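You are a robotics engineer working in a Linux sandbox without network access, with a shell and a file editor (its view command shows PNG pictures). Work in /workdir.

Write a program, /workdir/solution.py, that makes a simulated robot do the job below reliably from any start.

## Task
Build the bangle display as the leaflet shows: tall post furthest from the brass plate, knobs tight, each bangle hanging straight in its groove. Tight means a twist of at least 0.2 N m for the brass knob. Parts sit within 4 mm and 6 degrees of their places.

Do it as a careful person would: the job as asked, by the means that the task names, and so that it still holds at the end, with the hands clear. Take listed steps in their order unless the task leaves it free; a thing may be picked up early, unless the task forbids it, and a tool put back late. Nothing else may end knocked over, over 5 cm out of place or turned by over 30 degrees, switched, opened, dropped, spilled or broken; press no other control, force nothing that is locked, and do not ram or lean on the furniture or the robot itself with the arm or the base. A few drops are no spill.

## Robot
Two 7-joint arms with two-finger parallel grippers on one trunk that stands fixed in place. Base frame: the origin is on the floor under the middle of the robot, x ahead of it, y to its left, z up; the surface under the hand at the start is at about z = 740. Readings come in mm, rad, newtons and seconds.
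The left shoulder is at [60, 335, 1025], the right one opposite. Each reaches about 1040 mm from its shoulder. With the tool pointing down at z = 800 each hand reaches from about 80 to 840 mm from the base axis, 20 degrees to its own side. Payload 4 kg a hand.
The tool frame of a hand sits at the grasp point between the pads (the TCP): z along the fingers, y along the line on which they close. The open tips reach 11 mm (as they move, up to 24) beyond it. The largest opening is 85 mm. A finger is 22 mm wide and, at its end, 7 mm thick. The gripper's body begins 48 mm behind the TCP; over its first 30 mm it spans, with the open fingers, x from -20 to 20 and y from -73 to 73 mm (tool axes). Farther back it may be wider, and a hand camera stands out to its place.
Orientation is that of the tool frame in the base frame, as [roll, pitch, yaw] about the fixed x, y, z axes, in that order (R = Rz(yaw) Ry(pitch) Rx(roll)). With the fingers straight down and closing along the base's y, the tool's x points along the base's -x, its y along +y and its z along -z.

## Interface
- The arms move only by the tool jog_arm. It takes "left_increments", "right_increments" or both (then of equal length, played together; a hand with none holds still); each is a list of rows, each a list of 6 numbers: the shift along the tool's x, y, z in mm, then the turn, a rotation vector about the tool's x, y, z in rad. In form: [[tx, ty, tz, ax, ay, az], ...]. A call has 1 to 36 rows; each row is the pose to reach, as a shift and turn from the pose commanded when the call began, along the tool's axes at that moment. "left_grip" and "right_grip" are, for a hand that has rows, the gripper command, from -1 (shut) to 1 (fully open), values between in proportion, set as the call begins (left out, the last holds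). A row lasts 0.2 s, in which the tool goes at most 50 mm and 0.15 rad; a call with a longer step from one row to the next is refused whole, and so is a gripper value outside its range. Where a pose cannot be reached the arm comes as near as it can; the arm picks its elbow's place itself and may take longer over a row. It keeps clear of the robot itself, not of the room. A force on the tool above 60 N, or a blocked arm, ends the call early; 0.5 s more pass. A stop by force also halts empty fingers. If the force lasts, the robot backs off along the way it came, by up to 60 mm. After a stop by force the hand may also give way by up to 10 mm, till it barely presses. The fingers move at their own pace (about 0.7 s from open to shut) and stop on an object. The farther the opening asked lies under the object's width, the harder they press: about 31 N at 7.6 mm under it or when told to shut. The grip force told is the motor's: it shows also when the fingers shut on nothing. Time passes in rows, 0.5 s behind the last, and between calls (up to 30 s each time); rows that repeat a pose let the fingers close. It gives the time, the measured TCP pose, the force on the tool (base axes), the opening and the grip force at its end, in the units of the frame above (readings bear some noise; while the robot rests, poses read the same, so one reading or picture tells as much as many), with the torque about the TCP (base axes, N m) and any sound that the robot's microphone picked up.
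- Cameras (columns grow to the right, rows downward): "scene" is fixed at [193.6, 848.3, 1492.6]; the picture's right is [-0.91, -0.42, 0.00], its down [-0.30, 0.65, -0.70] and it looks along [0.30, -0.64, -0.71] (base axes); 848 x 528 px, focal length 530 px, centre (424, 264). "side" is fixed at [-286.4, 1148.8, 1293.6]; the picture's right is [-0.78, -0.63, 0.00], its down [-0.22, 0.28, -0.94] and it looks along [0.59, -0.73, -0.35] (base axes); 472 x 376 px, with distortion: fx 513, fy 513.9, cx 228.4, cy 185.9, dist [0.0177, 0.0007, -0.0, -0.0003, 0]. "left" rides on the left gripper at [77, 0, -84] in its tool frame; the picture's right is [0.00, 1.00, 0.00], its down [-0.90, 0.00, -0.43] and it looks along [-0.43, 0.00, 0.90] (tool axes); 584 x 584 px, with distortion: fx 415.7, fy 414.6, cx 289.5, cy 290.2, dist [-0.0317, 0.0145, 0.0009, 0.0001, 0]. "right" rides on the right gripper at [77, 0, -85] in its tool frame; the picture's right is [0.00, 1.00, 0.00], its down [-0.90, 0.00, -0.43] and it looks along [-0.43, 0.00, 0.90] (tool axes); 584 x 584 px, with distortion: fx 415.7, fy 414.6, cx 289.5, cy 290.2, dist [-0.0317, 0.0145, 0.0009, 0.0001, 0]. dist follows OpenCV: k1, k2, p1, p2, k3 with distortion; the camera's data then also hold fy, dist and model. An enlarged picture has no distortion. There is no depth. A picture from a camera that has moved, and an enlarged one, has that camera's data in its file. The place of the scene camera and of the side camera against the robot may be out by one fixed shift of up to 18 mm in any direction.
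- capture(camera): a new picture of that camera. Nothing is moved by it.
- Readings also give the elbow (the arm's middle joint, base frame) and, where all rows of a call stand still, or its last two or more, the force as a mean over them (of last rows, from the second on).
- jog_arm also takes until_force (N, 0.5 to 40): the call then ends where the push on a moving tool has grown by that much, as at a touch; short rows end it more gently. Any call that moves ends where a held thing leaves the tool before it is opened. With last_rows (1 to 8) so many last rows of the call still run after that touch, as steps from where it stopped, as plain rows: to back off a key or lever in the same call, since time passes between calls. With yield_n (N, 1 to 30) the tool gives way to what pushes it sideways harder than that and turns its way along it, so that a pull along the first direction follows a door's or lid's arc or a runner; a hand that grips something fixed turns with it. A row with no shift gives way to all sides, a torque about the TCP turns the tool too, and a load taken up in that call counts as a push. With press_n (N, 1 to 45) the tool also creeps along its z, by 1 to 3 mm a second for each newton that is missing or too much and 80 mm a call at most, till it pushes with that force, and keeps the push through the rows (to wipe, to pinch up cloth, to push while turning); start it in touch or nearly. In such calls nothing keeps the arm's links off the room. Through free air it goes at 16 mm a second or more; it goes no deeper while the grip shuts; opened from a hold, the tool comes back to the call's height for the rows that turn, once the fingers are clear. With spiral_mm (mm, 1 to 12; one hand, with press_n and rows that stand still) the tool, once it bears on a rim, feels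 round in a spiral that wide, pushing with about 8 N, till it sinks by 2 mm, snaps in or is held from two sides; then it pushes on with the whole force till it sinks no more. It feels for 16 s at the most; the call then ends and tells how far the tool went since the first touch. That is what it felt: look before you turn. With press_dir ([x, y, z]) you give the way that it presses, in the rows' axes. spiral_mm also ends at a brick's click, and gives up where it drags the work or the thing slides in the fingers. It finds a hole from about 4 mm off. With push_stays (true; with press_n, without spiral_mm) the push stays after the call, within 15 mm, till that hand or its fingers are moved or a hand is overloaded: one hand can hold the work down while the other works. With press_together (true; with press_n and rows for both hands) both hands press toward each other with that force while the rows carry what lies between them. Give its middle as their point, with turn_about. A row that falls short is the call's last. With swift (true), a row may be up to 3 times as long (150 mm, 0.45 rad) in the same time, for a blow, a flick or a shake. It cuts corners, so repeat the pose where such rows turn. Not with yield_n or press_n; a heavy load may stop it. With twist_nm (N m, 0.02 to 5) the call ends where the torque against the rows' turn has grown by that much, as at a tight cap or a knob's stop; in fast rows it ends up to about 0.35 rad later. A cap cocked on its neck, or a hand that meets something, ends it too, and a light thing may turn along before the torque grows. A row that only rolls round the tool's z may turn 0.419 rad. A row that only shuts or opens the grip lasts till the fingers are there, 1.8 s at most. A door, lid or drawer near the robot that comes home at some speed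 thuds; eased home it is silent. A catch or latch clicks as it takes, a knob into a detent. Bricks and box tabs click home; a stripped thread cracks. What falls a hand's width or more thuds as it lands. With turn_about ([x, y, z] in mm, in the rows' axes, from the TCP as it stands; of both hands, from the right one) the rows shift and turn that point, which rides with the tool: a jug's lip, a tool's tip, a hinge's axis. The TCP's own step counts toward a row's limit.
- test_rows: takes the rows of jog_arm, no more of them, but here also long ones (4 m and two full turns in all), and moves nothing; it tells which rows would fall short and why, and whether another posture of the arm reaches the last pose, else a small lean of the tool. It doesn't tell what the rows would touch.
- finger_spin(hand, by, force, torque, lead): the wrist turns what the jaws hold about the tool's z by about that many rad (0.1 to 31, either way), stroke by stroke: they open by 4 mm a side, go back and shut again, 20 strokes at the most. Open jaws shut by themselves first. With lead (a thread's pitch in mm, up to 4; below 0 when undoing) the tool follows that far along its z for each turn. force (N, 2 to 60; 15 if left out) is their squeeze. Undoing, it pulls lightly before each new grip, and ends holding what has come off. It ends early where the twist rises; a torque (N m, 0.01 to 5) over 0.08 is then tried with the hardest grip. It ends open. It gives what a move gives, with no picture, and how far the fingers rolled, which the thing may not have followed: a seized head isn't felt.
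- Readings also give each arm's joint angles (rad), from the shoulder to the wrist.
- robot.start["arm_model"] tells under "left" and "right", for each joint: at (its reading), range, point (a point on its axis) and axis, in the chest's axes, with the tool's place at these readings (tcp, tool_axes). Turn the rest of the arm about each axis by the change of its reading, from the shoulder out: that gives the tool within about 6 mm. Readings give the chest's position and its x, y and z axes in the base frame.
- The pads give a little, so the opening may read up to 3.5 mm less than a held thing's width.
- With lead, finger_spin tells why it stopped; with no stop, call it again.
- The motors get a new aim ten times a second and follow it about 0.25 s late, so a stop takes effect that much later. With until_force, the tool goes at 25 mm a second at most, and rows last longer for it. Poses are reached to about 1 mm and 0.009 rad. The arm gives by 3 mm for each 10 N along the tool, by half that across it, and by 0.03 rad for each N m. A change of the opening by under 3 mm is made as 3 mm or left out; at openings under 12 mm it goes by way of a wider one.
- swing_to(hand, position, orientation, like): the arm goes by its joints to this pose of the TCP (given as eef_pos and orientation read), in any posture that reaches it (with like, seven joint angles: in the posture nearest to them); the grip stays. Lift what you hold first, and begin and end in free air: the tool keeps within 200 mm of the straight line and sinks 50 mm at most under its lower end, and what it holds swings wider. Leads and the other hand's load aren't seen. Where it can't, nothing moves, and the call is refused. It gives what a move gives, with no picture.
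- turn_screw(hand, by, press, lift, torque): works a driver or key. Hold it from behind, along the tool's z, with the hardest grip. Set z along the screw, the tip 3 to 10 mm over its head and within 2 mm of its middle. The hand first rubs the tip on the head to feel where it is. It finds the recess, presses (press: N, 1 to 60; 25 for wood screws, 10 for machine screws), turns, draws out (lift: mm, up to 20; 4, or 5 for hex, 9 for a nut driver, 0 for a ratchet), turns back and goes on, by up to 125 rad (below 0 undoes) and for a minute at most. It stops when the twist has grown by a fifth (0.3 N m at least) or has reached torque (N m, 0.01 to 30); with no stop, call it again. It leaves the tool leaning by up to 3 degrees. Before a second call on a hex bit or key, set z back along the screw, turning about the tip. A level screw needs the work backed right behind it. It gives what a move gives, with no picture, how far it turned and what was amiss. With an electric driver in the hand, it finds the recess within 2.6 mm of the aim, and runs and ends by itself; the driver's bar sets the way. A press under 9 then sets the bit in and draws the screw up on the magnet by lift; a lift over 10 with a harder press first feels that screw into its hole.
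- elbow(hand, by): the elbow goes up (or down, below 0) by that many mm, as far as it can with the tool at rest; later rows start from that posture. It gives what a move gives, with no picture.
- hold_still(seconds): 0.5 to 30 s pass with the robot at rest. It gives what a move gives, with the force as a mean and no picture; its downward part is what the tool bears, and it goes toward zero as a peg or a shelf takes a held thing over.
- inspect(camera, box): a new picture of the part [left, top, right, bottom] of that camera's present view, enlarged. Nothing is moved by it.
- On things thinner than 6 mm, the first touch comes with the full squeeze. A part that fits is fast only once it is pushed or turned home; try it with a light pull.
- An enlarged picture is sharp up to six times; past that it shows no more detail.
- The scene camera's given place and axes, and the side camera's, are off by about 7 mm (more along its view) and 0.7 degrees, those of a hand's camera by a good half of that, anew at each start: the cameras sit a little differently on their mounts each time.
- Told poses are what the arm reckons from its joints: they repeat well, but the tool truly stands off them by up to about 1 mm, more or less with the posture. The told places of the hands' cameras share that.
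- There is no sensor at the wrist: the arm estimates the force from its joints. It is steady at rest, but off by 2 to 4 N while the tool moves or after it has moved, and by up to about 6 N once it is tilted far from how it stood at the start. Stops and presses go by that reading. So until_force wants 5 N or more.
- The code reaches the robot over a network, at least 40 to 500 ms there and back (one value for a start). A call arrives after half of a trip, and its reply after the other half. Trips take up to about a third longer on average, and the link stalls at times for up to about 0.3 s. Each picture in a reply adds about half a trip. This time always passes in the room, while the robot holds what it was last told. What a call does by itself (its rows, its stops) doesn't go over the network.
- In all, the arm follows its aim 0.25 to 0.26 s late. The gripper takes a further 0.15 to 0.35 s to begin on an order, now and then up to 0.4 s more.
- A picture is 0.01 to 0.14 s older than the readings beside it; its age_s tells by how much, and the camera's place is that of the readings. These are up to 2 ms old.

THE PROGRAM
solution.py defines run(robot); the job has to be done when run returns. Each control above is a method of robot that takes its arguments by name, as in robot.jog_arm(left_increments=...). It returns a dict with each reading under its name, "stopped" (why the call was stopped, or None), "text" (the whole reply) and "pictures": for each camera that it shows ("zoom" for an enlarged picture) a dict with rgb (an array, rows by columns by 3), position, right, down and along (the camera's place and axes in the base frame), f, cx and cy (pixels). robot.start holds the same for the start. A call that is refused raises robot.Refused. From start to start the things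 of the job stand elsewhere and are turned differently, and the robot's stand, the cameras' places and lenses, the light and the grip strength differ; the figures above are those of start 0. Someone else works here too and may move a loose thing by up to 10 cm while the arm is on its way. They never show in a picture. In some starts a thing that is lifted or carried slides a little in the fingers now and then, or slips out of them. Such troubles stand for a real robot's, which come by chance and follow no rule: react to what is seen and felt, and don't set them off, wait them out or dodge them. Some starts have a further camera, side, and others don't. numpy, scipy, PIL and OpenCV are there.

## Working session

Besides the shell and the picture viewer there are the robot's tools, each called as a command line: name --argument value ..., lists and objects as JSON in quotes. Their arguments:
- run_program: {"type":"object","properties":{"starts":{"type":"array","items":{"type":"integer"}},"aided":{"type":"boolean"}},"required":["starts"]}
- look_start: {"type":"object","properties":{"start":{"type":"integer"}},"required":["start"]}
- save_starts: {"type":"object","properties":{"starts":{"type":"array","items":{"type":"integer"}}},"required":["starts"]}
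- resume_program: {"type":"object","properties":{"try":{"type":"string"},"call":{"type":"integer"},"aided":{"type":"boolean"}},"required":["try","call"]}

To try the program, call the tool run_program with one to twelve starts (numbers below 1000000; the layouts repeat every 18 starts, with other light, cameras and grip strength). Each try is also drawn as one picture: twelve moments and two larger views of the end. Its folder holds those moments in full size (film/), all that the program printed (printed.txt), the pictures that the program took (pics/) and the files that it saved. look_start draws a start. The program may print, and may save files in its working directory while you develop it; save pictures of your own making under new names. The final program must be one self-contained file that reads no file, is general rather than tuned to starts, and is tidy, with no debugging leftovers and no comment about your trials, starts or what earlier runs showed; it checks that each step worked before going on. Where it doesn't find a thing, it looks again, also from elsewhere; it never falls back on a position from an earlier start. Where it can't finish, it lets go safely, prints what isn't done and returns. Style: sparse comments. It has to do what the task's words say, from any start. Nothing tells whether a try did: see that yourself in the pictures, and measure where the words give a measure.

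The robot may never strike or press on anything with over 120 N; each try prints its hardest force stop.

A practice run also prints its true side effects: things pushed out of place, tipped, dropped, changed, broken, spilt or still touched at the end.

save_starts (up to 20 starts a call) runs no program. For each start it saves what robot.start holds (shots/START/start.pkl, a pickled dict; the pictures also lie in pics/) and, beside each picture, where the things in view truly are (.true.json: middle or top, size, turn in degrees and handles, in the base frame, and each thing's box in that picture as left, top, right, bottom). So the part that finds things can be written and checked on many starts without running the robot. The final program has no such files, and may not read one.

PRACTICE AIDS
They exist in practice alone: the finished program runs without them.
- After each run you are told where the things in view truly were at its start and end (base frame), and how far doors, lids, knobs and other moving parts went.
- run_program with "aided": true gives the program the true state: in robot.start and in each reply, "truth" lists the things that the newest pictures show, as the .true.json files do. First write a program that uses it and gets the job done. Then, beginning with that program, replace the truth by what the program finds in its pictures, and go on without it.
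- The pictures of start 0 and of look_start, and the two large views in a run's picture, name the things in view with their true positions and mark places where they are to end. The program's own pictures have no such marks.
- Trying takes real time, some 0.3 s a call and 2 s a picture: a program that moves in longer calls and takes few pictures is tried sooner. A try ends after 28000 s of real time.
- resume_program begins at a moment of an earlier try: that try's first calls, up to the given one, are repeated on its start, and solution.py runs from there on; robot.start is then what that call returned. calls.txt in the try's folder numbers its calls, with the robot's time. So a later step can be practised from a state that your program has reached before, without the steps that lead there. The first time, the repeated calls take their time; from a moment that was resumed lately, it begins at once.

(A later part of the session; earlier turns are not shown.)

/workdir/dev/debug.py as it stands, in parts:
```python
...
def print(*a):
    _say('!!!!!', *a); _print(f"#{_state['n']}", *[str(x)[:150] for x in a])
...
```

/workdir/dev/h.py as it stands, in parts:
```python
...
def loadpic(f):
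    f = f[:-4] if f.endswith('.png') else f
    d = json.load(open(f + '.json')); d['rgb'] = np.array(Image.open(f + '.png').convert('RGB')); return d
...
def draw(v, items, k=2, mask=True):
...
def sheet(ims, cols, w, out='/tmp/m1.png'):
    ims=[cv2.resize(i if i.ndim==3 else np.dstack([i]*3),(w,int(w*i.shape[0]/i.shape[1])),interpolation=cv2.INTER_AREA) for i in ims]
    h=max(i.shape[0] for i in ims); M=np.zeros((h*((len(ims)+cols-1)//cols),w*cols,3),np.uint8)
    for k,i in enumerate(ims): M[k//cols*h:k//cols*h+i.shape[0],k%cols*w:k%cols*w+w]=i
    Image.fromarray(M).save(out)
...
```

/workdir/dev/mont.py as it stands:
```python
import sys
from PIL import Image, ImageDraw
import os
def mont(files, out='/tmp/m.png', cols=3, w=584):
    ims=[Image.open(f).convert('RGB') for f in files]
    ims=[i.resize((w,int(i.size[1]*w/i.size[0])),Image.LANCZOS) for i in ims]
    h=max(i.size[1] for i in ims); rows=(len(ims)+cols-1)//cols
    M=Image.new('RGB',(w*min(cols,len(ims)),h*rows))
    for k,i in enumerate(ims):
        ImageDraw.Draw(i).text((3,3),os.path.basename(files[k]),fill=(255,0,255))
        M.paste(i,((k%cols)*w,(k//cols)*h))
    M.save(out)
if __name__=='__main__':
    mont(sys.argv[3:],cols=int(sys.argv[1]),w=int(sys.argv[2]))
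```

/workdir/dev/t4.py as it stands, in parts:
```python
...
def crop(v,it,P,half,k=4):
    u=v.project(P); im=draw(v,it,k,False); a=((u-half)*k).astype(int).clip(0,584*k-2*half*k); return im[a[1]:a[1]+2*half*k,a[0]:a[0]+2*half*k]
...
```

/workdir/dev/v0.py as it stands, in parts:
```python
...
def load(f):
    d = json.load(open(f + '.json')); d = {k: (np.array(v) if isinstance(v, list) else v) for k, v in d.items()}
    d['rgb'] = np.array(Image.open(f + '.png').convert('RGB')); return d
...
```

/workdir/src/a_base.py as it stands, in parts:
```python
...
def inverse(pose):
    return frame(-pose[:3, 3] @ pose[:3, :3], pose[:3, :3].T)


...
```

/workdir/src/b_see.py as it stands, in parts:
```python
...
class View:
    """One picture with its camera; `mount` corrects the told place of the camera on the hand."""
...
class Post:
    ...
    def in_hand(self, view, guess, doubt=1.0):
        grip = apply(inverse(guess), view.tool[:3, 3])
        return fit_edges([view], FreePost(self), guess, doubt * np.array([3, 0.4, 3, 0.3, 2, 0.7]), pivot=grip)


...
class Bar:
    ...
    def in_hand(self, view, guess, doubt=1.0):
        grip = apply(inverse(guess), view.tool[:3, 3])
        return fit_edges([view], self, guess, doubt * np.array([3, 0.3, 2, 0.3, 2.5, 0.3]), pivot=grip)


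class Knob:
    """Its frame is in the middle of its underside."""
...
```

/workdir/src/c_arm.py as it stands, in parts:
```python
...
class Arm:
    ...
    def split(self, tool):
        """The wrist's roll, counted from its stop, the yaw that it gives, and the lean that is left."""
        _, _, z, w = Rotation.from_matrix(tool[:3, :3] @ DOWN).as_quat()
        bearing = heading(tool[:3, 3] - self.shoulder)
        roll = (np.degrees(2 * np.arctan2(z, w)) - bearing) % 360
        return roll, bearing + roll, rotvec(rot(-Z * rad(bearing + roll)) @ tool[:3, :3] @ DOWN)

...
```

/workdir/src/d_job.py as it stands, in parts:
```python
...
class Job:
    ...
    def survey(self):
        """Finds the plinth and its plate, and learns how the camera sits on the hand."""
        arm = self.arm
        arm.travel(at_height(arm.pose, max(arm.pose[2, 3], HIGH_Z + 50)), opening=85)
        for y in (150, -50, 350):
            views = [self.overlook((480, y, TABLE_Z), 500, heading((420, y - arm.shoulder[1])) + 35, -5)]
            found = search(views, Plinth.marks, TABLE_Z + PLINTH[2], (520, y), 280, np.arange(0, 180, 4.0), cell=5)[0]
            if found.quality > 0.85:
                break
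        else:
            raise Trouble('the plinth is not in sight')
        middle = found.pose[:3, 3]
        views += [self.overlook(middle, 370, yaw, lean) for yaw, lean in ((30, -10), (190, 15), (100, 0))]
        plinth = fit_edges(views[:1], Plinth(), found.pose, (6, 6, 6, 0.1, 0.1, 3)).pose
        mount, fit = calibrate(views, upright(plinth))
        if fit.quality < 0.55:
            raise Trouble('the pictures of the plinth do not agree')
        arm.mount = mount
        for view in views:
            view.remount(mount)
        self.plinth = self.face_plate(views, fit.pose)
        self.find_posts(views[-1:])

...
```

```bash
cd /workdir && cat > dev/lg.py <<'E'
import sys,re
# lg.py run from to : compact log
run,a,b=sys.argv[1],int(sys.argv[2]),int(sys.argv[3]); n=0
for l in open(f'/workdir/runs/{run}/log.txt'):
    if l.startswith('#'): n=int(l[1:].split()[0])
    if a<=n<=b and ('TRUTH' not in l or '-t' in sys.argv) and ('jog_arm' not in l or '-j' not in sys.argv) and not l.rstrip().endswith('capture'):
        l=l.replace('jog_arm increm=','j').replace('fit_edges ','').replace(': the force on the tool changed by as much as was asked; the c','').replace('(left hand)','').replace('stopped in row','STOP')
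        l=re.sub(r' +',' ',l).replace('[ ','[').replace(' ]',']'); l=re.sub(r' \d\.\ds$','',l.rstrip())
        if '-e' not in sys.argv: l=re.sub(r' elb \d+ q7 \S+','',l)
        print(l[:210])
E
python3 dev/lg.py 010_start0 49 105 -j; echo; python3 dev/lg.py 010_start11 12 60 -j;  python3 dev/lg.py 010_start11 55 60
```

```text
 FreePost q 0.65 (479.0 234.6 784.1) yaw 111.7 tilt 3.8 d [11. -0.5 -0.9] [-0.2 -3.9 -0.5]
 HELD [-11. -0.5 226.9] [-0.2 -3.9 -0.5]
 Plinth q 1.00 (450.4 181.3 771.1) yaw -67.6 tilt 0.0 d [0.7 0.5 0.] [0. -0. 0.]
#52 80.3 inspect box=[229, 130, 350, 251]
 FreePost q 1.00 (477.6 236.5 787.4) yaw 112.1 tilt 4.8 d [2.5 0.7 3.1] [0.2 -0.9 0.4]
 HELD [-13.3 0.1 223.6] [-0. -4.8 -0.1]
 Socket q 0.50 (494.5 199.7 771.1) yaw -67.6 tilt 0.0 d [-0.3 -0.2 0.] [-0. 0. -0.]
 Post q 0.79 (494.7 199.8 749.5) yaw -67.5 tilt 0.1 d [-0.2 -0. -0.7] [0.1 0.1 0.1]
===== the short bar
 Bar q 0.89 (424.9 552.9 764.0) yaw 0.5 tilt 0.3 d [0.9 -0. 0.3] [0.1 0. -0.2]
 Bar q 0.75 (351.0 160.1 932.4) yaw 112.7 tilt 0.4 d [-1.9 0.8 -0.1] [0.1 0.4 0.1]
 HELD [1.9 0.8 12.6] [0.1 0.4 0.1]
 Post q 0.79 (405.6 163.7 749.6) yaw -67.3 tilt 0.4 d [0.2 0.3 -0.1] [0.3 -0.2 0.]
 Bar q 0.84 (405.5 163.7 877.5) yaw -67.3 tilt 0.2 d [-0.8 0.4 -0.1] [0. -0.3 -0.]
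===== the tall bar
 search wood 1.68@422,476 1.47@646,316 1.45@426,452 1.44@646,352 1.29@670,360
 Bar q 0.96 (424.7 477.3 763.6) yaw 0.6 tilt 0.7 d [2.3 1.2 -0.4] [-0.6 0.2 -3.4]
 Bar q 0.90 (425.5 477.8 764.2) yaw 0.5 tilt 0.3 d [0.8 0.4 0.6] [0.9 -0.1 -0.2]
 Bar q 0.76 (440.1 197.0 1022.8) yaw 112.6 tilt 0.4 d [-0.7 0.6 -0.5] [0.1 0.5 0.1]
 HELD [0.7 0.6 13.] [0.1 0.5 0.1]
 Post q 0.81 (494.4 199.5 749.5) yaw -67.2 tilt 0.1 d [0.1 -0.3 0.] [-0.1 -0.2 0.3]
 Bar q 0.73 (494.4 199.7 966.8) yaw -67.4 tilt 0.5 d [-0. -0. -0.7] [0.1 -0.4 -0.2]
===== the short knob
!!!!! the short knob: there is no clear way for the hand
!!!!! the short knob: there is no clear way for the hand
!!!!! the short knob: there is no clear way for the hand
!!!!! the short knob: there is no clear way for the hand
!!!!! Not done: the short knob, the tall knob, a green bangle, a green bangle, a red bangle, a red bangle, a blue bangle, a blue bangle, a orange bangle, a orange bangle, a purple bangle, a purple bangle, a yel

 search wood 0.96@581,383 0.93@449,365 0.76@590,404 0.64@440,395
 search wood 1.13@434,407 0.68@431,428 0.66@707,332 0.65@560,308
 search wood 2.13@524,551 2.13@372,387 1.76@648,471 1.59@716,323 1.55@632,447
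 Bar q 0.90 (522.3 550.7 763.8) yaw 174.0 tilt 0.3 d [1.3 1. -0.2] [-0.3 -0.1 2.]
 Bar q 0.96 (370.9 387.6 764.1) yaw 80.7 tilt 3.0 d [-0. 0.9 0.1] [-1.8 -2.4 0.6]
 Bar q 0.23 (654.5 483.7 765.6) yaw 171.4 tilt 5.2 d [-5.9 -12.7 1.6] [-4.8 -2. -4.7]
 search brass 0.83@526,395 0.82@482,403 0.37@666,445 0.29@412,469 0.21@746,379
 Knob q 0.63 (528.7 399.7 770.0) yaw -0.0 tilt 0.0 d [3. 4.2 0.] [-0. -0. -0.]
 Knob q 0.54 (488.4 402.0 770.0) yaw -0.0 tilt 0.0 d [6.7 -1.5 -0.] [0. -0. -0.]
===== the short post
 Post q 0.92 (432.3 408.6 751.1) yaw -7.7 tilt 0.2 d [-2.1 0.7 1.1] [-0.2 -0. 1.6]
 FreePost q 0.80 (473.7 219.8 784.4) yaw 96.7 tilt 0.3 d [2.4 0.7 -0.8] [-0. -0.4 -0.3]
 HELD [-2.4 0.7 136.8] [-0. -0.4 -0.3]
 Plinth q 0.88 (524.9 198.2 770.9) yaw -82.8 tilt 0.0 d [-0.7 -0.2 0.4] [0. -0. 0.1]
#22 36.0 inspect box=[205, 156, 348, 298]
 FreePost q 1.00 (473.6 219.4 786.1) yaw 96.8 tilt 0.2 d [-0.4 0.2 1.7] [0.1 0.4 0.2]
 HELD [-2. 0.9 135.1] [0. -0. -0.1]
 Socket q 0.81 (476.9 192.2 770.9) yaw -82.8 tilt 0.0 d [-0.1 -0.4 0.] [0. 0. -0.]
 Post q 0.92 (477.5 191.9 749.5) yaw -82.7 tilt 0.3 d [0.4 0.6 -0.4] [0. 0.3 0.1]
===== the tall post
 Post q 0.88 (580.9 392.5 750.7) yaw -7.3 tilt 0.3 d [-1.8 8.8 0.7] [-0.3 0. 2.]
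 Post q 0.87 (581.0 392.4 750.7) yaw -6.5 tilt 0.3 d [0.2 -0.1 0.1] [-0.1 0. 0.8]
 FreePost q 0.80 (569.0 231.8 784.3) yaw 97.2 tilt 0.2 d [1.2 0.1 -0.5] [-0.1 -0. -0.2]
 HELD [-1.2 0.1 226.5] [-0.1 -0. -0.2]
 Plinth q 1.00 (525.1 197.2 771.0) yaw -82.9 tilt 0.0 d [0.9 0.1 0.1] [-0. -0. -0.1]
#42 61.4 inspect box=[223, 134, 334, 245]
 FreePost q 1.00 (568.7 231.6 786.1) yaw 97.3 tilt 0.2 d [-0.1 0.3 1.8] [0.1 0.1 0.1]
 HELD [-1.1 0.4 224.7] [-0. 0. -0.1]
 Socket q 1.00 (572.6 203.7 771.0) yaw -82.8 tilt 0.0 d [-0.5 -0.1 0.] [-0. 0. 0.]
 Post q 0.86 (572.3 203.7 750.0) yaw -82.6 tilt 0.1 d [0. -0.3 0.1] [0. 0.1 0.2]
===== the short bar
 Bar q 0.92 (370.5 387.5 764.1) yaw 80.6 tilt 3.3 d [-0.1 0.3 0.1] [0.4 -0.6 -0.1]
!!!!! the short bar: the fingers met something at the bar
#55 81.3 j3 grip=0.27 -> [371.1 386.3 886.4] yaw 261 lean 0 off [0.2 -1.3 -0.2] F [0.9 -0.1 1.] o 54.0
 Bar q 0.92 (370.5 387.5 764.1) yaw 80.6 tilt 3.3 d [-0.1 0.3 0.1] [0.4 -0.6 -0.1]
#57 82.8 j3 -> [370.4 385.8 812.4] yaw 261 lean 0 off [-0.1 -1.7 -0.2] F [1.2 -0.3 1.4] o 54.0
#58 83.9 j2 -> [370.9 387.8 812.7] yaw 261 lean 0 off [0.2 -1.5 -0.2] F [-0.3 -0.5 0.8] o 54.0
#59 86.0 j8 until_=7 -> [370.8 387.3 788.] yaw 261 lean 0 off [0. 0. 0.] F [-1. 1.4 0.3] o 53.5 STOP 8
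#60 87.0 j2 -> [370.5 387.7 812.5] yaw 261 lean 0 off [-0. 0.2 -0.1] F [0.1 1.5 -1.5] o 54.0
!!!!! the short bar: the fingers met something at the bar
```

```bash
cd /workdir && python3 dev/lg.py 010_start6 95 125;echo ...;  python3 dev/lg.py 010_start6 140 186
```

```text
#95 179.4 j25 grip=-0.11 -> [571. 385.2 856.4] yaw 180 lean 0 off [0.6 -0.1 0.4] F [-2. -1.6 1.4] o 37.6
 Knob q 0.93 (570.2 385.6 770.2) yaw -0.0 tilt 0.0 d [-0.2 0.3 0.1] [0. 0. -0.]
#97 181.4 j2 -> [571. 385.3 821.7] yaw 180 lean 0 off [0.8 -0.3 -0.5] F [-2.7 1.1 1.6] o 37.6
#98 182.7 j2 -> [569.7 386. 823.3] yaw 180 lean 0 off [0.3 0.2 0.6] F [-3. 0.9 -0.1] o 37.6
#99 184.8 j6 until_=7 -> [570.1 385.7 796.9] yaw 180 lean 0 off [0.7 -0.1 0.2] F [-0.6 -0.5 0.7] o 37.6
#100 186.6 j1 grip=-1.0 -> [569.9 385.8 796.9] yaw 180 lean 0 off [0.5 -0. 0.2] F [-1.2 -0.5 0.6] o 25.3
#101 188.4 j3 -> [570.1 386.3 832.5] yaw 180 lean 0 off [0. 0. 0.] F [-1.1 -0.2 -0.1] o 0.0 STOP 3 : the held thing left the tool; the commanded pose is now the
!!!!! the short knob: it slipped out of the fingers
#102 189.9 j3 grip=-0.11 -> [612.7 395.7 855.8] yaw 180 lean 0 off [-0.5 0.5 -0.2] F [-3.9 -1.9 0.3] o 38.1
 Knob q 0.94 (613.1 395.5 770.1) yaw -0.0 tilt 0.0 d [-0.1 0.3 0.] [-0. 0. -0.]
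#104 192.0 j2 -> [612.5 395.4 821.7] yaw 180 lean 0 off [-0.6 -0.1 -0.4] F [-1.6 -0.4 1.7] o 38.1
#105 194.1 j6 until_=7 -> [612.6 395.6 795.1] yaw 180 lean 0 off [-0.5 0.1 -1.] F [-1.4 0.2 0.3] o 38.1
#106 195.6 j1 grip=-1.0 -> [612.9 395.7 796.] yaw 180 lean 0 off [-0.2 0.2 -0.1] F [-0.9 0.1 1.1] o 25.3
#107 197.2 j3 -> [612.8 395.4 830.9] yaw 180 lean 0 off [-0.3 -0.1 -0.2] F [-1.1 0.3 -0.5] o 25.3
#108 203.6 j26 -> [585.9 146.8 946.2] yaw 297 lean 0 off [-0.5 0. -0.2] F [-3.1 1.6 0.2] o 25.3
 Knob q 1.00 (584.5 147.7 921.1) yaw -62.6 tilt 0.1 d [-1.4 -0.9 0.9] [0. -0. 0.]
 HELD [1.4 -0.9 25.1] [0. -0. 0.]
 Bar q 0.91 (571.9 174.1 877.0) yaw -105.6 tilt 0.2 d [-0.5 -0.8 0.] [0. 0.1 -0.]
#110 205.8 j3 -> [573. 173.8 934.6] yaw 297 lean 0 off [-0.4 0.6 0.1] F [-1.4 -0.8 2.4] o 25.3
#111 207.1 j2 -> [573.4 172.5 934.4] yaw 297 lean 0 off [-0.3 -0.2 -0.1] F [-2.2 -1.9 0.4] o 25.3
#112 208.4 j2 -> [573. 173.4 934.7] yaw 297 lean 0 off [-0.6 0. 0.1] F [-2.1 -1.4 0.3] o 25.3
#113 209.8 j2 -> [573. 173.4 934.6] yaw 297 lean 0 off [-1. 0.2 0.1] F [-2.1 -1.3 0.2] o 25.3
#114 211.1 j2 -> [574.3 173.1 934.4] yaw 297 lean 0 off [-0. 0.1 -0.] F [-0.4 0.1 -1.4] o 25.3
#115 212.8 j5 until_=5 -> [574.1 172.3 926.8] yaw 297 lean 0 off [0. 0. 0.] F [-0.4 -0.5 2.] o 25.3 STOP 4
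#116 214.5 j1 grip=-0.11 -> [573.6 173.3 926.8] yaw 297 lean 0 off [-0.5 1. 0.] F [-1.4 -1.2 1.2] o 38.4
#117 215.8 j2 -> [572.2 173.7 927.] yaw 297 lean 0 off [-0.2 0.6 0.5] F [-2.2 0.6 0.8] o 38.4
#118 217.3 j1 grip=-1.0 -> [572.3 173.7 927.] yaw 297 lean 0 off [-0.1 0.6 0.5] F [-2. 0.3 0.5] o 25.3
#119 222.3 j12 -> [572.8 173.9 925.8] yaw 27 lean 0 off [0.4 0.8 0.8] F [-2.2 0.2 2.8] o 24.3
#120 224.1 j1 grip=-0.11 -> [572.5 173.8 924.9] yaw 27 lean 0 off [0.1 0.7 -0.1] F [-2.4 -1.1 0.4] o 37.6
#121 228.8 j12 -> [572.2 173.6 925.] yaw 298 lean 0 off [-0.2 0.5 0.] F [-1.3 -0.1 0.6] o 37.6
#122 230.5 j1 grip=-1.0 -> [572.2 173.7 925.] yaw 298 lean 0 off [-0.2 0.6 0.] F [-1. -1.5 1.9] o 24.8
#123 235.2 j12 -> [572.3 173.8 924.2] yaw 27 lean 0 off [-0.1 0.7 0.7] F [-2. 0.6 3.9] o 24.8
#124 236.7 j1 grip=-0.11 -> [572.2 173.6 923.] yaw 27 lean 0 off [-0.2 0.5 -0.5] F [-1.6 0.7 2.3] o 37.6
#125 241.3 j12 -> [572.8 173.7 923.9] yaw 298 lean 0 off [0.4 0.6 0.4] F [-2.6 -0.7 0.1] o 37.6
...
#140 280.4 j12 -> [571.9 173.6 923.2] yaw 27 lean 0 off [-0.6 0.8 1.1] F [-0.3 0.2 3.1] o 24.3
#141 282.0 j1 grip=-0.11 -> [571.9 173.7 921.9] yaw 27 lean 0 off [-0.6 0.9 -0.2] F [-1.8 0.1 2.2] o 37.6
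#142 286.8 j12 -> [571.7 173.9 922.4] yaw 298 lean 0 off [-0.8 1.1 0.3] F [-2. 1.2 0.2] o 37.6
#143 288.3 j1 grip=-1.0 -> [571.9 173.6 921.9] yaw 297 lean 0 off [-0.6 0.8 -0.2] F [-1.9 0.6 0.8] o 24.8
#144 293.1 j12 -> [572.2 173.7 921.3] yaw 27 lean 0 off [-0.3 0.9 0.7] F [-2.9 2.3 3.1] o 24.8
#145 294.6 j1 grip=-0.11 -> [572. 173.6 920.9] yaw 27 lean 0 off [-0.5 0.8 0.3] F [-2.6 1.4 1.1] o 37.6
#146 299.4 j12 -> [571.8 172.8 921.4] yaw 297 lean 0 off [-0.7 -0. 0.8] F [-1. -0.8 2.2] o 37.6
#147 300.7 j2 -> [572.7 175. 921.8] yaw 297 lean 0 off [0.1 0.9 0.7] F [-2.8 -2.2 1.4] o 37.6
#148 302.0 j2 -> [571.5 173.5 921.5] yaw 297 lean 0 off [-0.3 0.3 0.2] F [-0.7 0.1 1.7] o 37.6
#149 303.3 j2 -> [572.2 175. 922.5] yaw 297 lean 0 off [-0. 1.2 0.7] F [-1.7 0.6 1.2] o 37.6
#150 304.7 j2 -> [571.7 173.5 921.3] yaw 297 lean 0 off [-0.3 0.6 0.1] F [-1. -0.8 1.3] o 37.6
#151 306.4 j1 grip=-1.0 -> [571.8 173.6 921.4] yaw 297 lean 0 off [-0.2 0.7 0.2] F [-0.5 -0.8 1.4] o 24.3
#152 311.1 j12 -> [571.7 173.8 920.7] yaw 27 lean 0 off [-0.3 0.9 1.] F [-1.7 1.4 2.9] o 24.3
#153 312.7 j1 grip=-0.11 -> [571.3 173.9 919.3] yaw 27 lean 0 off [-0.7 1. -0.4] F [-2. -0.4 -0.9] o 37.6
#154 317.9 j21 -> [571.6 174.8 922.] yaw 177 lean 0 off [-0.3 0.9 0.8] F [-3. -0.6 0.4] o 37.6
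#155 319.8 j5 -> [571.7 174.5 922.1] yaw 203 lean 0 off [-0.2 0.4 0.6] F [-3.3 0.4 -1.3] o 37.6
#156 350.1 finger_spin by=6.0 force=20 torque=0.35 lead=1.0 -> [572.3 173.9 921.5] yaw 125 lean 0 off [0. 0. 0.] F [-0.7 0.4 -0.5] o 38.1 the twist at the wrist rose to the torque asked for {'fingers rolled': 5
#157 353.7 j13 -> [572.1 173.9 921.5] yaw 202 lean 0 off [0.2 -0.2 0.] F [-1.9 -0.7 -0.9] o 38.1
#158 402.8 finger_spin by=6.0 force=20 torque=0.35 lead=1.0 -> [572.9 173.2 921.8] yaw 103 lean 0 off [0. 0. 0.] F [-2.7 -1.9 -0.9] o 39.2 the twist at the wrist rose to the torque asked for {'fingers rolled': 
#159 404.7 j5 -> [571.8 173.2 981.5] yaw 103 lean 0 off [-0.8 0.1 -0.3] F [-3.9 -0.7 -0.4] o 39.2
 Bar q 0.89 (572.4 173.5 876.9) yaw -107.5 tilt 0.1 d [0.4 0.6 -0.] [-0.1 -0.1 -1.9]
 Knob q 0.79 (572.7 173.7 896.9) yaw -107.5 tilt 0.1 d [-0.2 0.2 1.9] [-0. 0. 0.]
===== the tall knob
#161 407.6 j6 -> [593.1 335.9 1048.8] yaw 90 lean 10 off [-0.6 0.2 0.1] F [-0.2 -0.1 0.1] o 39.2
 search brass 0.83@568,386 0.35@746,444 0.31@622,630 0.29@752,486 0.28@568,646
 Knob q 0.52 (568.1 388.5 770.0) yaw -0.0 tilt 0.0 d [0.4 2.2 0.] [0. -0. -0.]
#163 412.4 j16 grip=-0.11 -> [567.5 388.9 855.6] yaw 180 lean 0 off [-0.6 0.4 -0.4] F [-2.5 -0.7 0.1] o 39.2
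 Knob q 0.96 (566.4 391.7 770.1) yaw -0.0 tilt 0.0 d [-1.7 3.1 0.] [0. 0. 0.]
#165 414.5 j2 -> [566. 391.8 821.9] yaw 180 lean 0 off [-0.4 0.1 -0.2] F [-0.7 1.5 1.] o 39.2
#166 416.6 j6 until_=7 -> [565.7 391.7 795.5] yaw 180 lean 0 off [-0.7 0. -0.6] F [-1.3 0.3 1.5] o 39.2
#167 418.1 j1 grip=-1.0 -> [565.7 391.6 795.6] yaw 180 lean 0 off [-0.7 -0.1 -0.5] F [-1.8 0.2 1.5] o 25.3
#168 419.5 j3 -> [565.6 391.7 830.7] yaw 180 lean 0 off [-0.8 0. -0.4] F [-1.1 -0.6 -0.2] o 25.3
#169 426.4 j29 -> [678.6 121.5 1036.1] yaw 298 lean 0 off [0. 0.7 -0.4] F [-2. 2.5 0.5] o 24.3
 Knob q 0.74 (678.2 121.0 1008.4) yaw -62.2 tilt 0.2 d [0.3 -0.6 -1.7] [0. -0. -0.]
 HELD [-0.3 -0.6 27.7] [0. -0. -0.]
 Bar q 0.85 (663.9 148.2 966.7) yaw -105.3 tilt 0.2 d [-0.7 -0.9 -0.3] [-0. 0.3 -0.]
#171 428.7 j3 -> [664.5 149. 1026.8] yaw 298 lean 0 off [0.2 0.3 -0.1] F [-1.8 -2.1 -0.5] o 24.3
#172 430.1 j2 -> [664.5 148.8 1026.6] yaw 298 lean 0 off [0.4 0.4 -0.4] F [-1.8 -2.1 -0.5] o 24.3
#173 432.1 j5 until_=5 -> [664.2 148.7 1020.5] yaw 298 lean 0 off [0. 0. 0.] F [-2.1 0.1 1.1] o 24.3 STOP 5
#174 449.6 j4 press_=7 spiral=3 -> [667.1 148.5 1020.3] yaw 297 lean 1 off [2.9 -0.2 -0.2] F [-2.5 0. 7.9] o 24.3 {'fingers rolled': 5.393, 'strokes': 6, 'the left tool went since the first touch': [2.3, -0.3, 
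#175 451.7 j1 grip=-0.11 -> [666.9 148.4 1020.4] yaw 297 lean 1 off [-0.2 -0.1 0.1] F [-2.6 0.5 1.4] o 37.6
#176 453.1 j2 -> [663.7 149.1 1010.8] yaw 298 lean 0 off [-0.4 0.8 -5.3] F [-2.5 0. 1.3] o 37.6
#177 454.4 j2 -> [664.1 147.6 1015.9] yaw 298 lean 0 off [-0.2 0.2 -5.6] F [-2.1 -1.3 0.9] o 37.6
#178 456.1 j1 grip=-1.0 -> [664.2 147.7 1018.6] yaw 298 lean 0 off [-0.1 0.3 -2.9] F [-1.8 0.7 3.2] o 0.0
#179 461.6 j12 -> [664.1 148.5 1018.3] yaw 28 lean 0 off [-0.3 1.1 -1.7] F [-2.5 -1.2 6.8] o 0.0 ['heard: thud']
#180 464.2 j1 grip=-0.11 -> [663.9 148.9 1018.2] yaw 27 lean 0 off [-0.5 1.5 -1.8] F [-0.9 -1.4 1.3] o 38.1
#181 469.6 j12 -> [664.5 147.9 1014.9] yaw 298 lean 0 off [0.1 0.5 -5.1] F [-1.8 -1.6 -0.9] o 38.1
#182 471.4 j1 grip=-1.0 -> [664.5 147.5 1014.8] yaw 298 lean 0 off [0.1 0.1 -5.2] F [-1.3 -0.6 -1.2] o 5.1
#183 476.8 j12 -> [663.8 147.5 1013.9] yaw 28 lean 0 off [-0.6 0.1 -4.6] F [-2.3 1.3 4.3] o 5.1
#184 478.3 j1 grip=-0.11 -> [663.8 147.4 1013.6] yaw 28 lean 0 off [-0.6 -0. -4.9] F [-0.3 0.6 0.5] o 38.1
#185 483.7 j12 -> [664.1 147. 1014.] yaw 298 lean 0 off [-0.3 -0.4 -4.5] F [-1.8 -0.3 2.1] o 38.1
#186 485.0 j2 -> [663.7 148.2 1014.2] yaw 298 lean 0 off [-0.5 -0.4 -5.] F [-2.3 -0.5 0.8] o 38.1
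```

```bash
cd /workdir && ls runs/010_start0/pics | grep png | head -30 | tr '\n' ' '; ls runs/010_start6/pics | grep png | tr '\n' ' '; grep "#158" runs/010_start6/log.txt | cut -c200-400; cd runs; python3 ../dev/mont.py 3 520 010_start0/pics/011_left.png 010_start0/pics/013_left.png 010_start11/pics/056_left.png 010_start6/pics/109_left.png 010_start6/pics/170_left.png 010_start6/pics/160_left.png
```

```text
000_left.png 000_right.png 000_scene.png 000_side.png 005_left.png 007_left.png 011_left.png 014_left.png 016_left.png 021_left.png 025_left.png 027_left.png 030_left.png 039_left.png 040_zoom.png 053_left.png 056_left.png 063_left.png 064_zoom.png 074_left.png 078_left.png 086_left.png 101_left.png 103_left.png 107_left.png 114_left.png 128_left.png 000_left.png 000_right.png 000_scene.png 000_side.png 005_left.png 007_left.png 011_left.png 014_left.png 016_left.png 019_left.png 027_left.png 028_zoom.png 039_left.png 043_left.png 051_left.png 052_zoom.png 066_left.png 069_left.png 078_left.png 092_left.png 095_left.png 103_left.png 117_left.png 120_left.png 128_left.png 135_left.png 196_left.png 198_left.png 200_left.png 207_left.png asked for {'fingers rolled': 5.393, 'strokes': 6} Traceback (most recent call last):
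  File "/workdir/runs/../dev/mont.py", line 14, in <module>
    mont(sys.argv[3:],cols=int(sys.argv[1]),w=int(sys.argv[2]))
    ~~~~^^^^^^^^^^^^^^^^^^^^^^^^^^^^^^^^^^^^^^^^^^^^^^^^^^^^^^^
  File "/workdir/runs/../dev/mont.py", line 5, in mont
    ims=[Image.open(f).convert('RGB') for f in files]
         ~~~~~~~~~~^^^
    fp = builtins.open(filename, "rb")
FileNotFoundError: [Errno 2] No such file or directory: '010_start0/pics/013_left.png'
```

View /tmp/m.png

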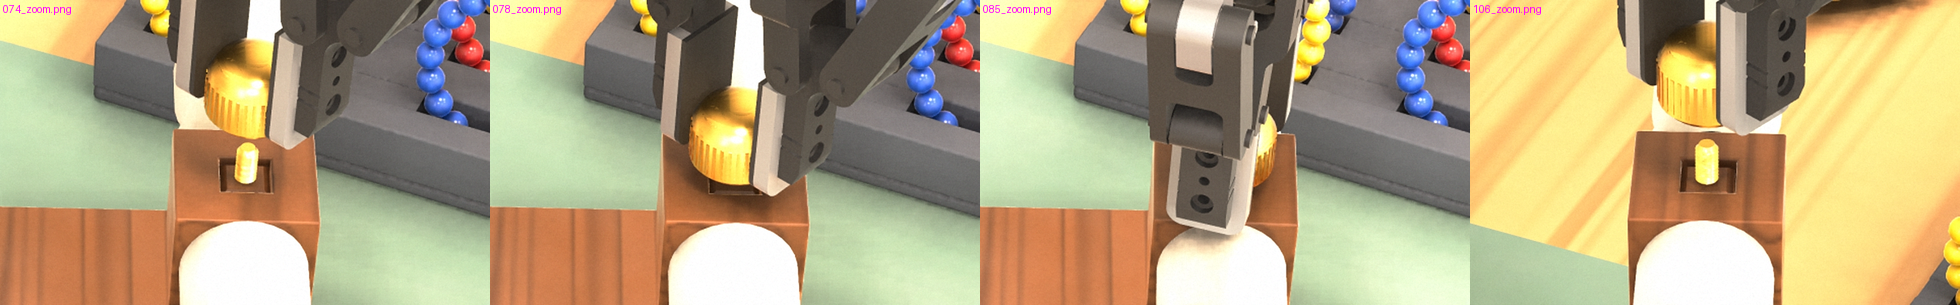

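```bash
cd /workdir/dev && cat >> h.py <<'E'
import pickle
def replay(run):
    D=pickle.load(open(f'/workdir/runs/{run}/views.pkl','rb')); F=[f for f in sorted(glob.glob(f'/workdir/runs/{run}/pics/*.png'),key=lambda f:int(f.split('/')[-1].split('_')[0])) if '/000_' not in f]
    assert len(F)>=len(D),(len(F),len(D))
    files=dict(zip(sorted(D),F))
    def get(n,mount=None):
        d=D[n]; v=View(loadpic(files[n]),d['tool'],d['opening'],d['mount'] if mount is None else mount); v.d=d; v.name=files[n]; return v
    get.D=D; get.files=files; get.mount=D[max(D)]['mount']; return get
def show(*pairs,cols=3,w=520,crop=None):
    ims=[]
    for run,n in pairs:
        im=np.array(Image.open(replay(run).files[n]).convert('RGB'))
        if crop: im=im[crop[1]:crop[3],crop[0]:crop[2]].copy()
        cv2.putText(im,f'{run[4:]} #{n}',(4,18),0,.6,(255,0,255),2); ims.append(im)
    sheet(ims,cols,w)
E
python3 -c "
from h import *
show(('010_start0',11),('010_start0',13),('010_start11',56),('010_start6',109),('010_start6',170),('010_start6',160))"
```

```text
(no output)
```

View /tmp/m1.png

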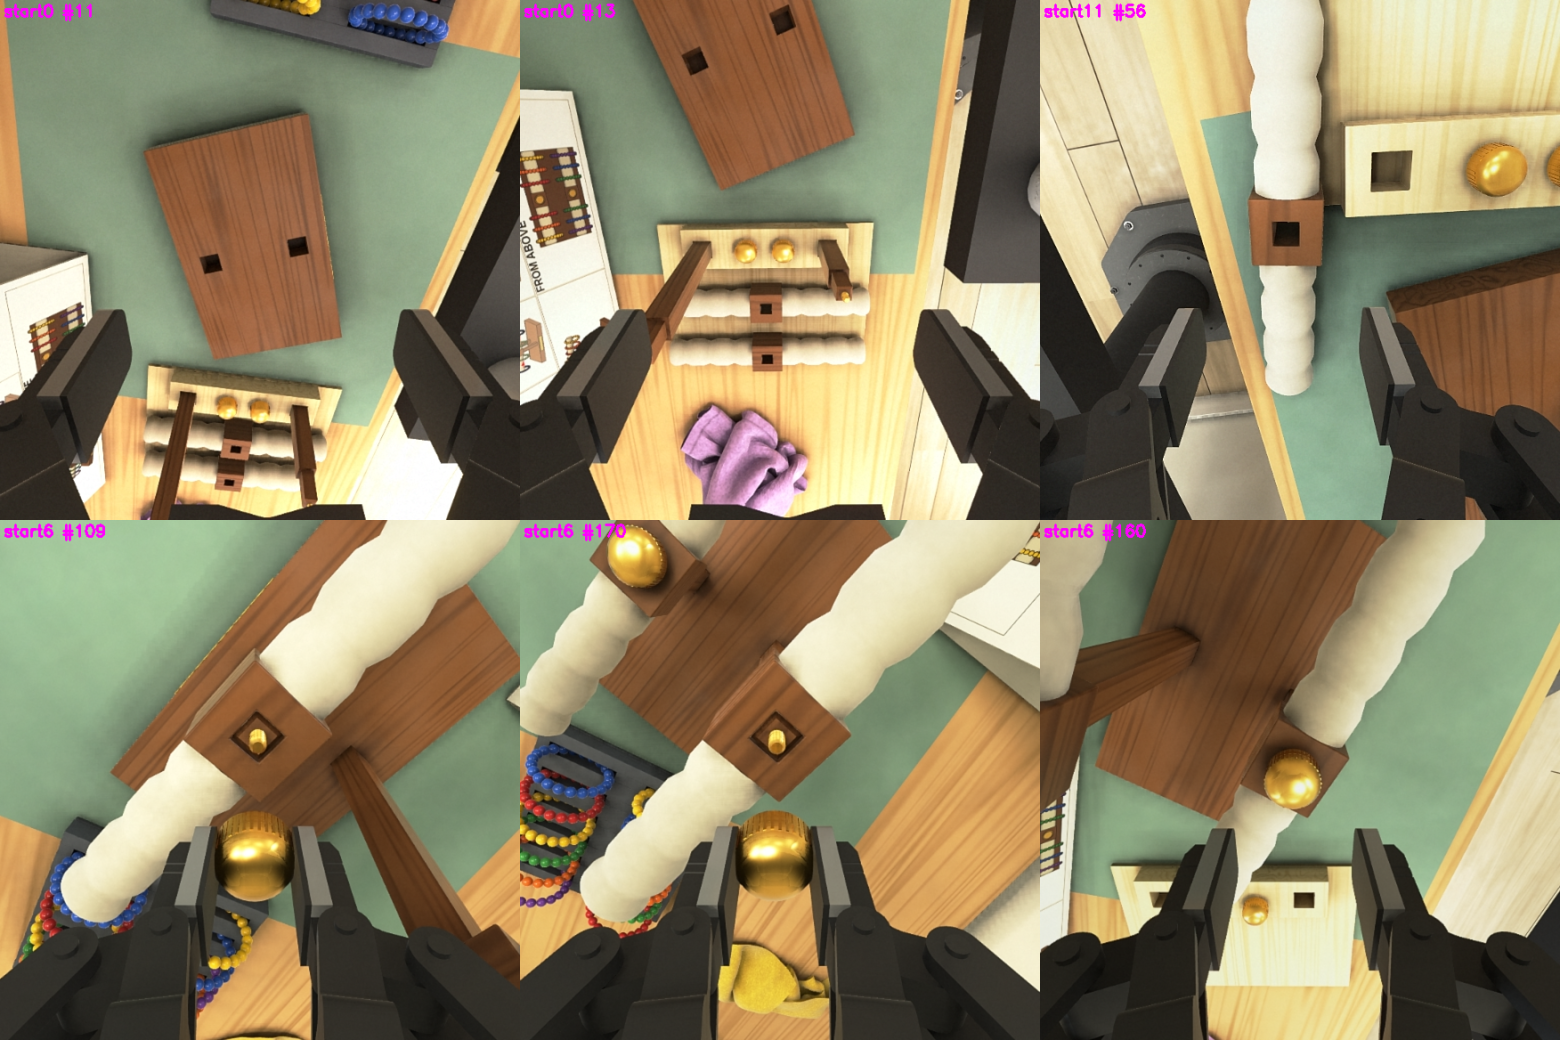

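```bash
cd /workdir/dev && python3 - <<'E'
from h import *
g=replay('010_start6'); ims=[]; K=Knob()
for n in (109,170):
    v=g(n); f=K.in_hand(v,v.tool@K.held); print((inverse(v.tool)@f.pose)[:3,3],f.quality)
    ims.append(draw(v,[],6,False)[1880:2680,1320:2120]); ims.append(draw(v,[(K,f.pose)],6)[1880:2680,1320:2120])
sheet(ims,4,480)
E
cd ..; python3 dev/lg.py 010_start6 215 236 | cut -c1-170
```

```text
[ 1.43 -0.89 25.08] 1.0
[-0.3  -0.56 27.7 ] 0.7413793103448276
#215 615.5 finger_spin by=6.0 force=20 torque=0.35 lead=1.0 -> [664.2 148.3 1010.8] yaw 39 lean 0 off [0.3 0.1 -0.4] F [-1.5 1.3 0.6] o 12.8 {'fingers rolled': 6.004, 'st
#216 620.9 j22 -> [663.9 148.4 1010.9] yaw 192 lean 0 off [-0. 0.2 -0.3] F [-2.4 0. 0.6] o 12.8
#217 622.4 j3 -> [663.7 148.3 1010.6] yaw 203 lean 0 off [-0.2 0.1 -0.6] F [-1.4 0.1 -0.4] o 12.8
#218 644.8 finger_spin by=6.0 force=20 torque=0.35 lead=1.0 -> [663. 146.3 1010.4] yaw 39 lean 0 off [-0.9 -1.9 -0.8] F [-1.4 -0.6 0.6] o 12.8 {'fingers rolled': 6.004, '
#219 650.2 j22 -> [664.1 148.9 1011.] yaw 192 lean 0 off [0.2 0.8 -0.2] F [-2.8 -1. 0.8] o 12.8
#220 651.7 j3 -> [664.1 148.7 1010.8] yaw 203 lean 0 off [0.2 0.5 -0.4] F [-4.5 -2. 0.5] o 12.8
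#221 674.6 finger_spin by=6.0 force=20 torque=0.35 lead=1.0 -> [664.1 148.6 1010.3] yaw 39 lean 0 off [0.2 0.4 -0.9] F [-0.7 -1.8 -0.2] o 12.8 {'fingers rolled': 6.004, '
#222 680.0 j22 -> [663.8 147.7 1010.8] yaw 192 lean 0 off [-0.1 -0.5 -0.4] F [-2.1 0.8 1.6] o 12.8
#223 681.5 j3 -> [663.7 148.2 1010.8] yaw 203 lean 0 off [-0.2 -0. -0.4] F [-2.5 -1.2 1.5] o 12.8
#224 704.1 finger_spin by=6.0 force=20 torque=0.35 lead=1.0 -> [663.9 148.8 1011.3] yaw 39 lean 0 off [-0. 0.6 0.1] F [-3.1 -0.7 -0.2] o 12.8 {'fingers rolled': 6.004, 's
#225 709.4 j22 -> [663.5 148.7 1010.7] yaw 192 lean 0 off [-0.4 0.5 -0.5] F [-0.3 1. 1.2] o 12.8
#226 711.0 j3 -> [664.1 148.7 1010.7] yaw 203 lean 0 off [0.2 0.5 -0.5] F [-1.3 0.5 -1.1] o 12.8
#227 733.3 finger_spin by=6.0 force=20 torque=0.35 lead=1.0 -> [663.5 149.7 1010.4] yaw 39 lean 0 off [-0.4 1.5 -0.8] F [-0.7 -1.5 0.9] o 12.8 {'fingers rolled': 6.004, '
#228 738.6 j22 -> [664. 148. 1011.7] yaw 192 lean 0 off [0.1 -0.3 0.5] F [-0.2 -1.5 0.2] o 12.8
#229 740.1 j3 -> [663.5 148.2 1011.] yaw 203 lean 0 off [-0.4 -0. -0.2] F [-1.8 -1.6 1.8] o 12.8
#230 762.4 finger_spin by=6.0 force=20 torque=0.35 lead=1.0 -> [664.1 147.5 1010.9] yaw 39 lean 1 off [0.2 -0.7 -0.3] F [-3.7 0.4 1.5] o 12.8 {'fingers rolled': 6.004, 's
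#231 767.8 j22 -> [663.8 147.3 1011.3] yaw 192 lean 0 off [-0.1 -0.9 0.1] F [-1.4 -1.2 0.8] o 12.8
#232 769.3 j3 -> [663.6 147.8 1011.4] yaw 203 lean 0 off [-0.3 -0.4 0.2] F [-3.1 0. 0.3] o 12.8
#233 791.8 finger_spin by=6.0 force=20 torque=0.35 lead=1.0 -> [663.3 148.1 1011.3] yaw 39 lean 0 off [-0.6 -0.1 0.1] F [-1.6 -0.1 0.] o 12.8 {'fingers rolled': 6.004, 's
#234 793.9 j6 -> [663.8 147.3 1071.] yaw 39 lean 3 off [0.6 -0.5 -0.3] F [-1.5 -0.6 0.8] o 12.8
!!!!! the tall knob: the knob does not come tight
#235 799.1 j22 grip=-0.11 -> [664.6 148.6 1053.1] yaw 192 lean 0 off [0.7 0.4 0.6] F [-1.8 0.3 0.8] o 38.1
#236 800.7 j3 grip=-0.11 -> [664.7 148. 1051.] yaw 203 lean 0 off [0.8 -0.2 -0.2] F [-0.4 -1.8 -0.3] o 38.1
```

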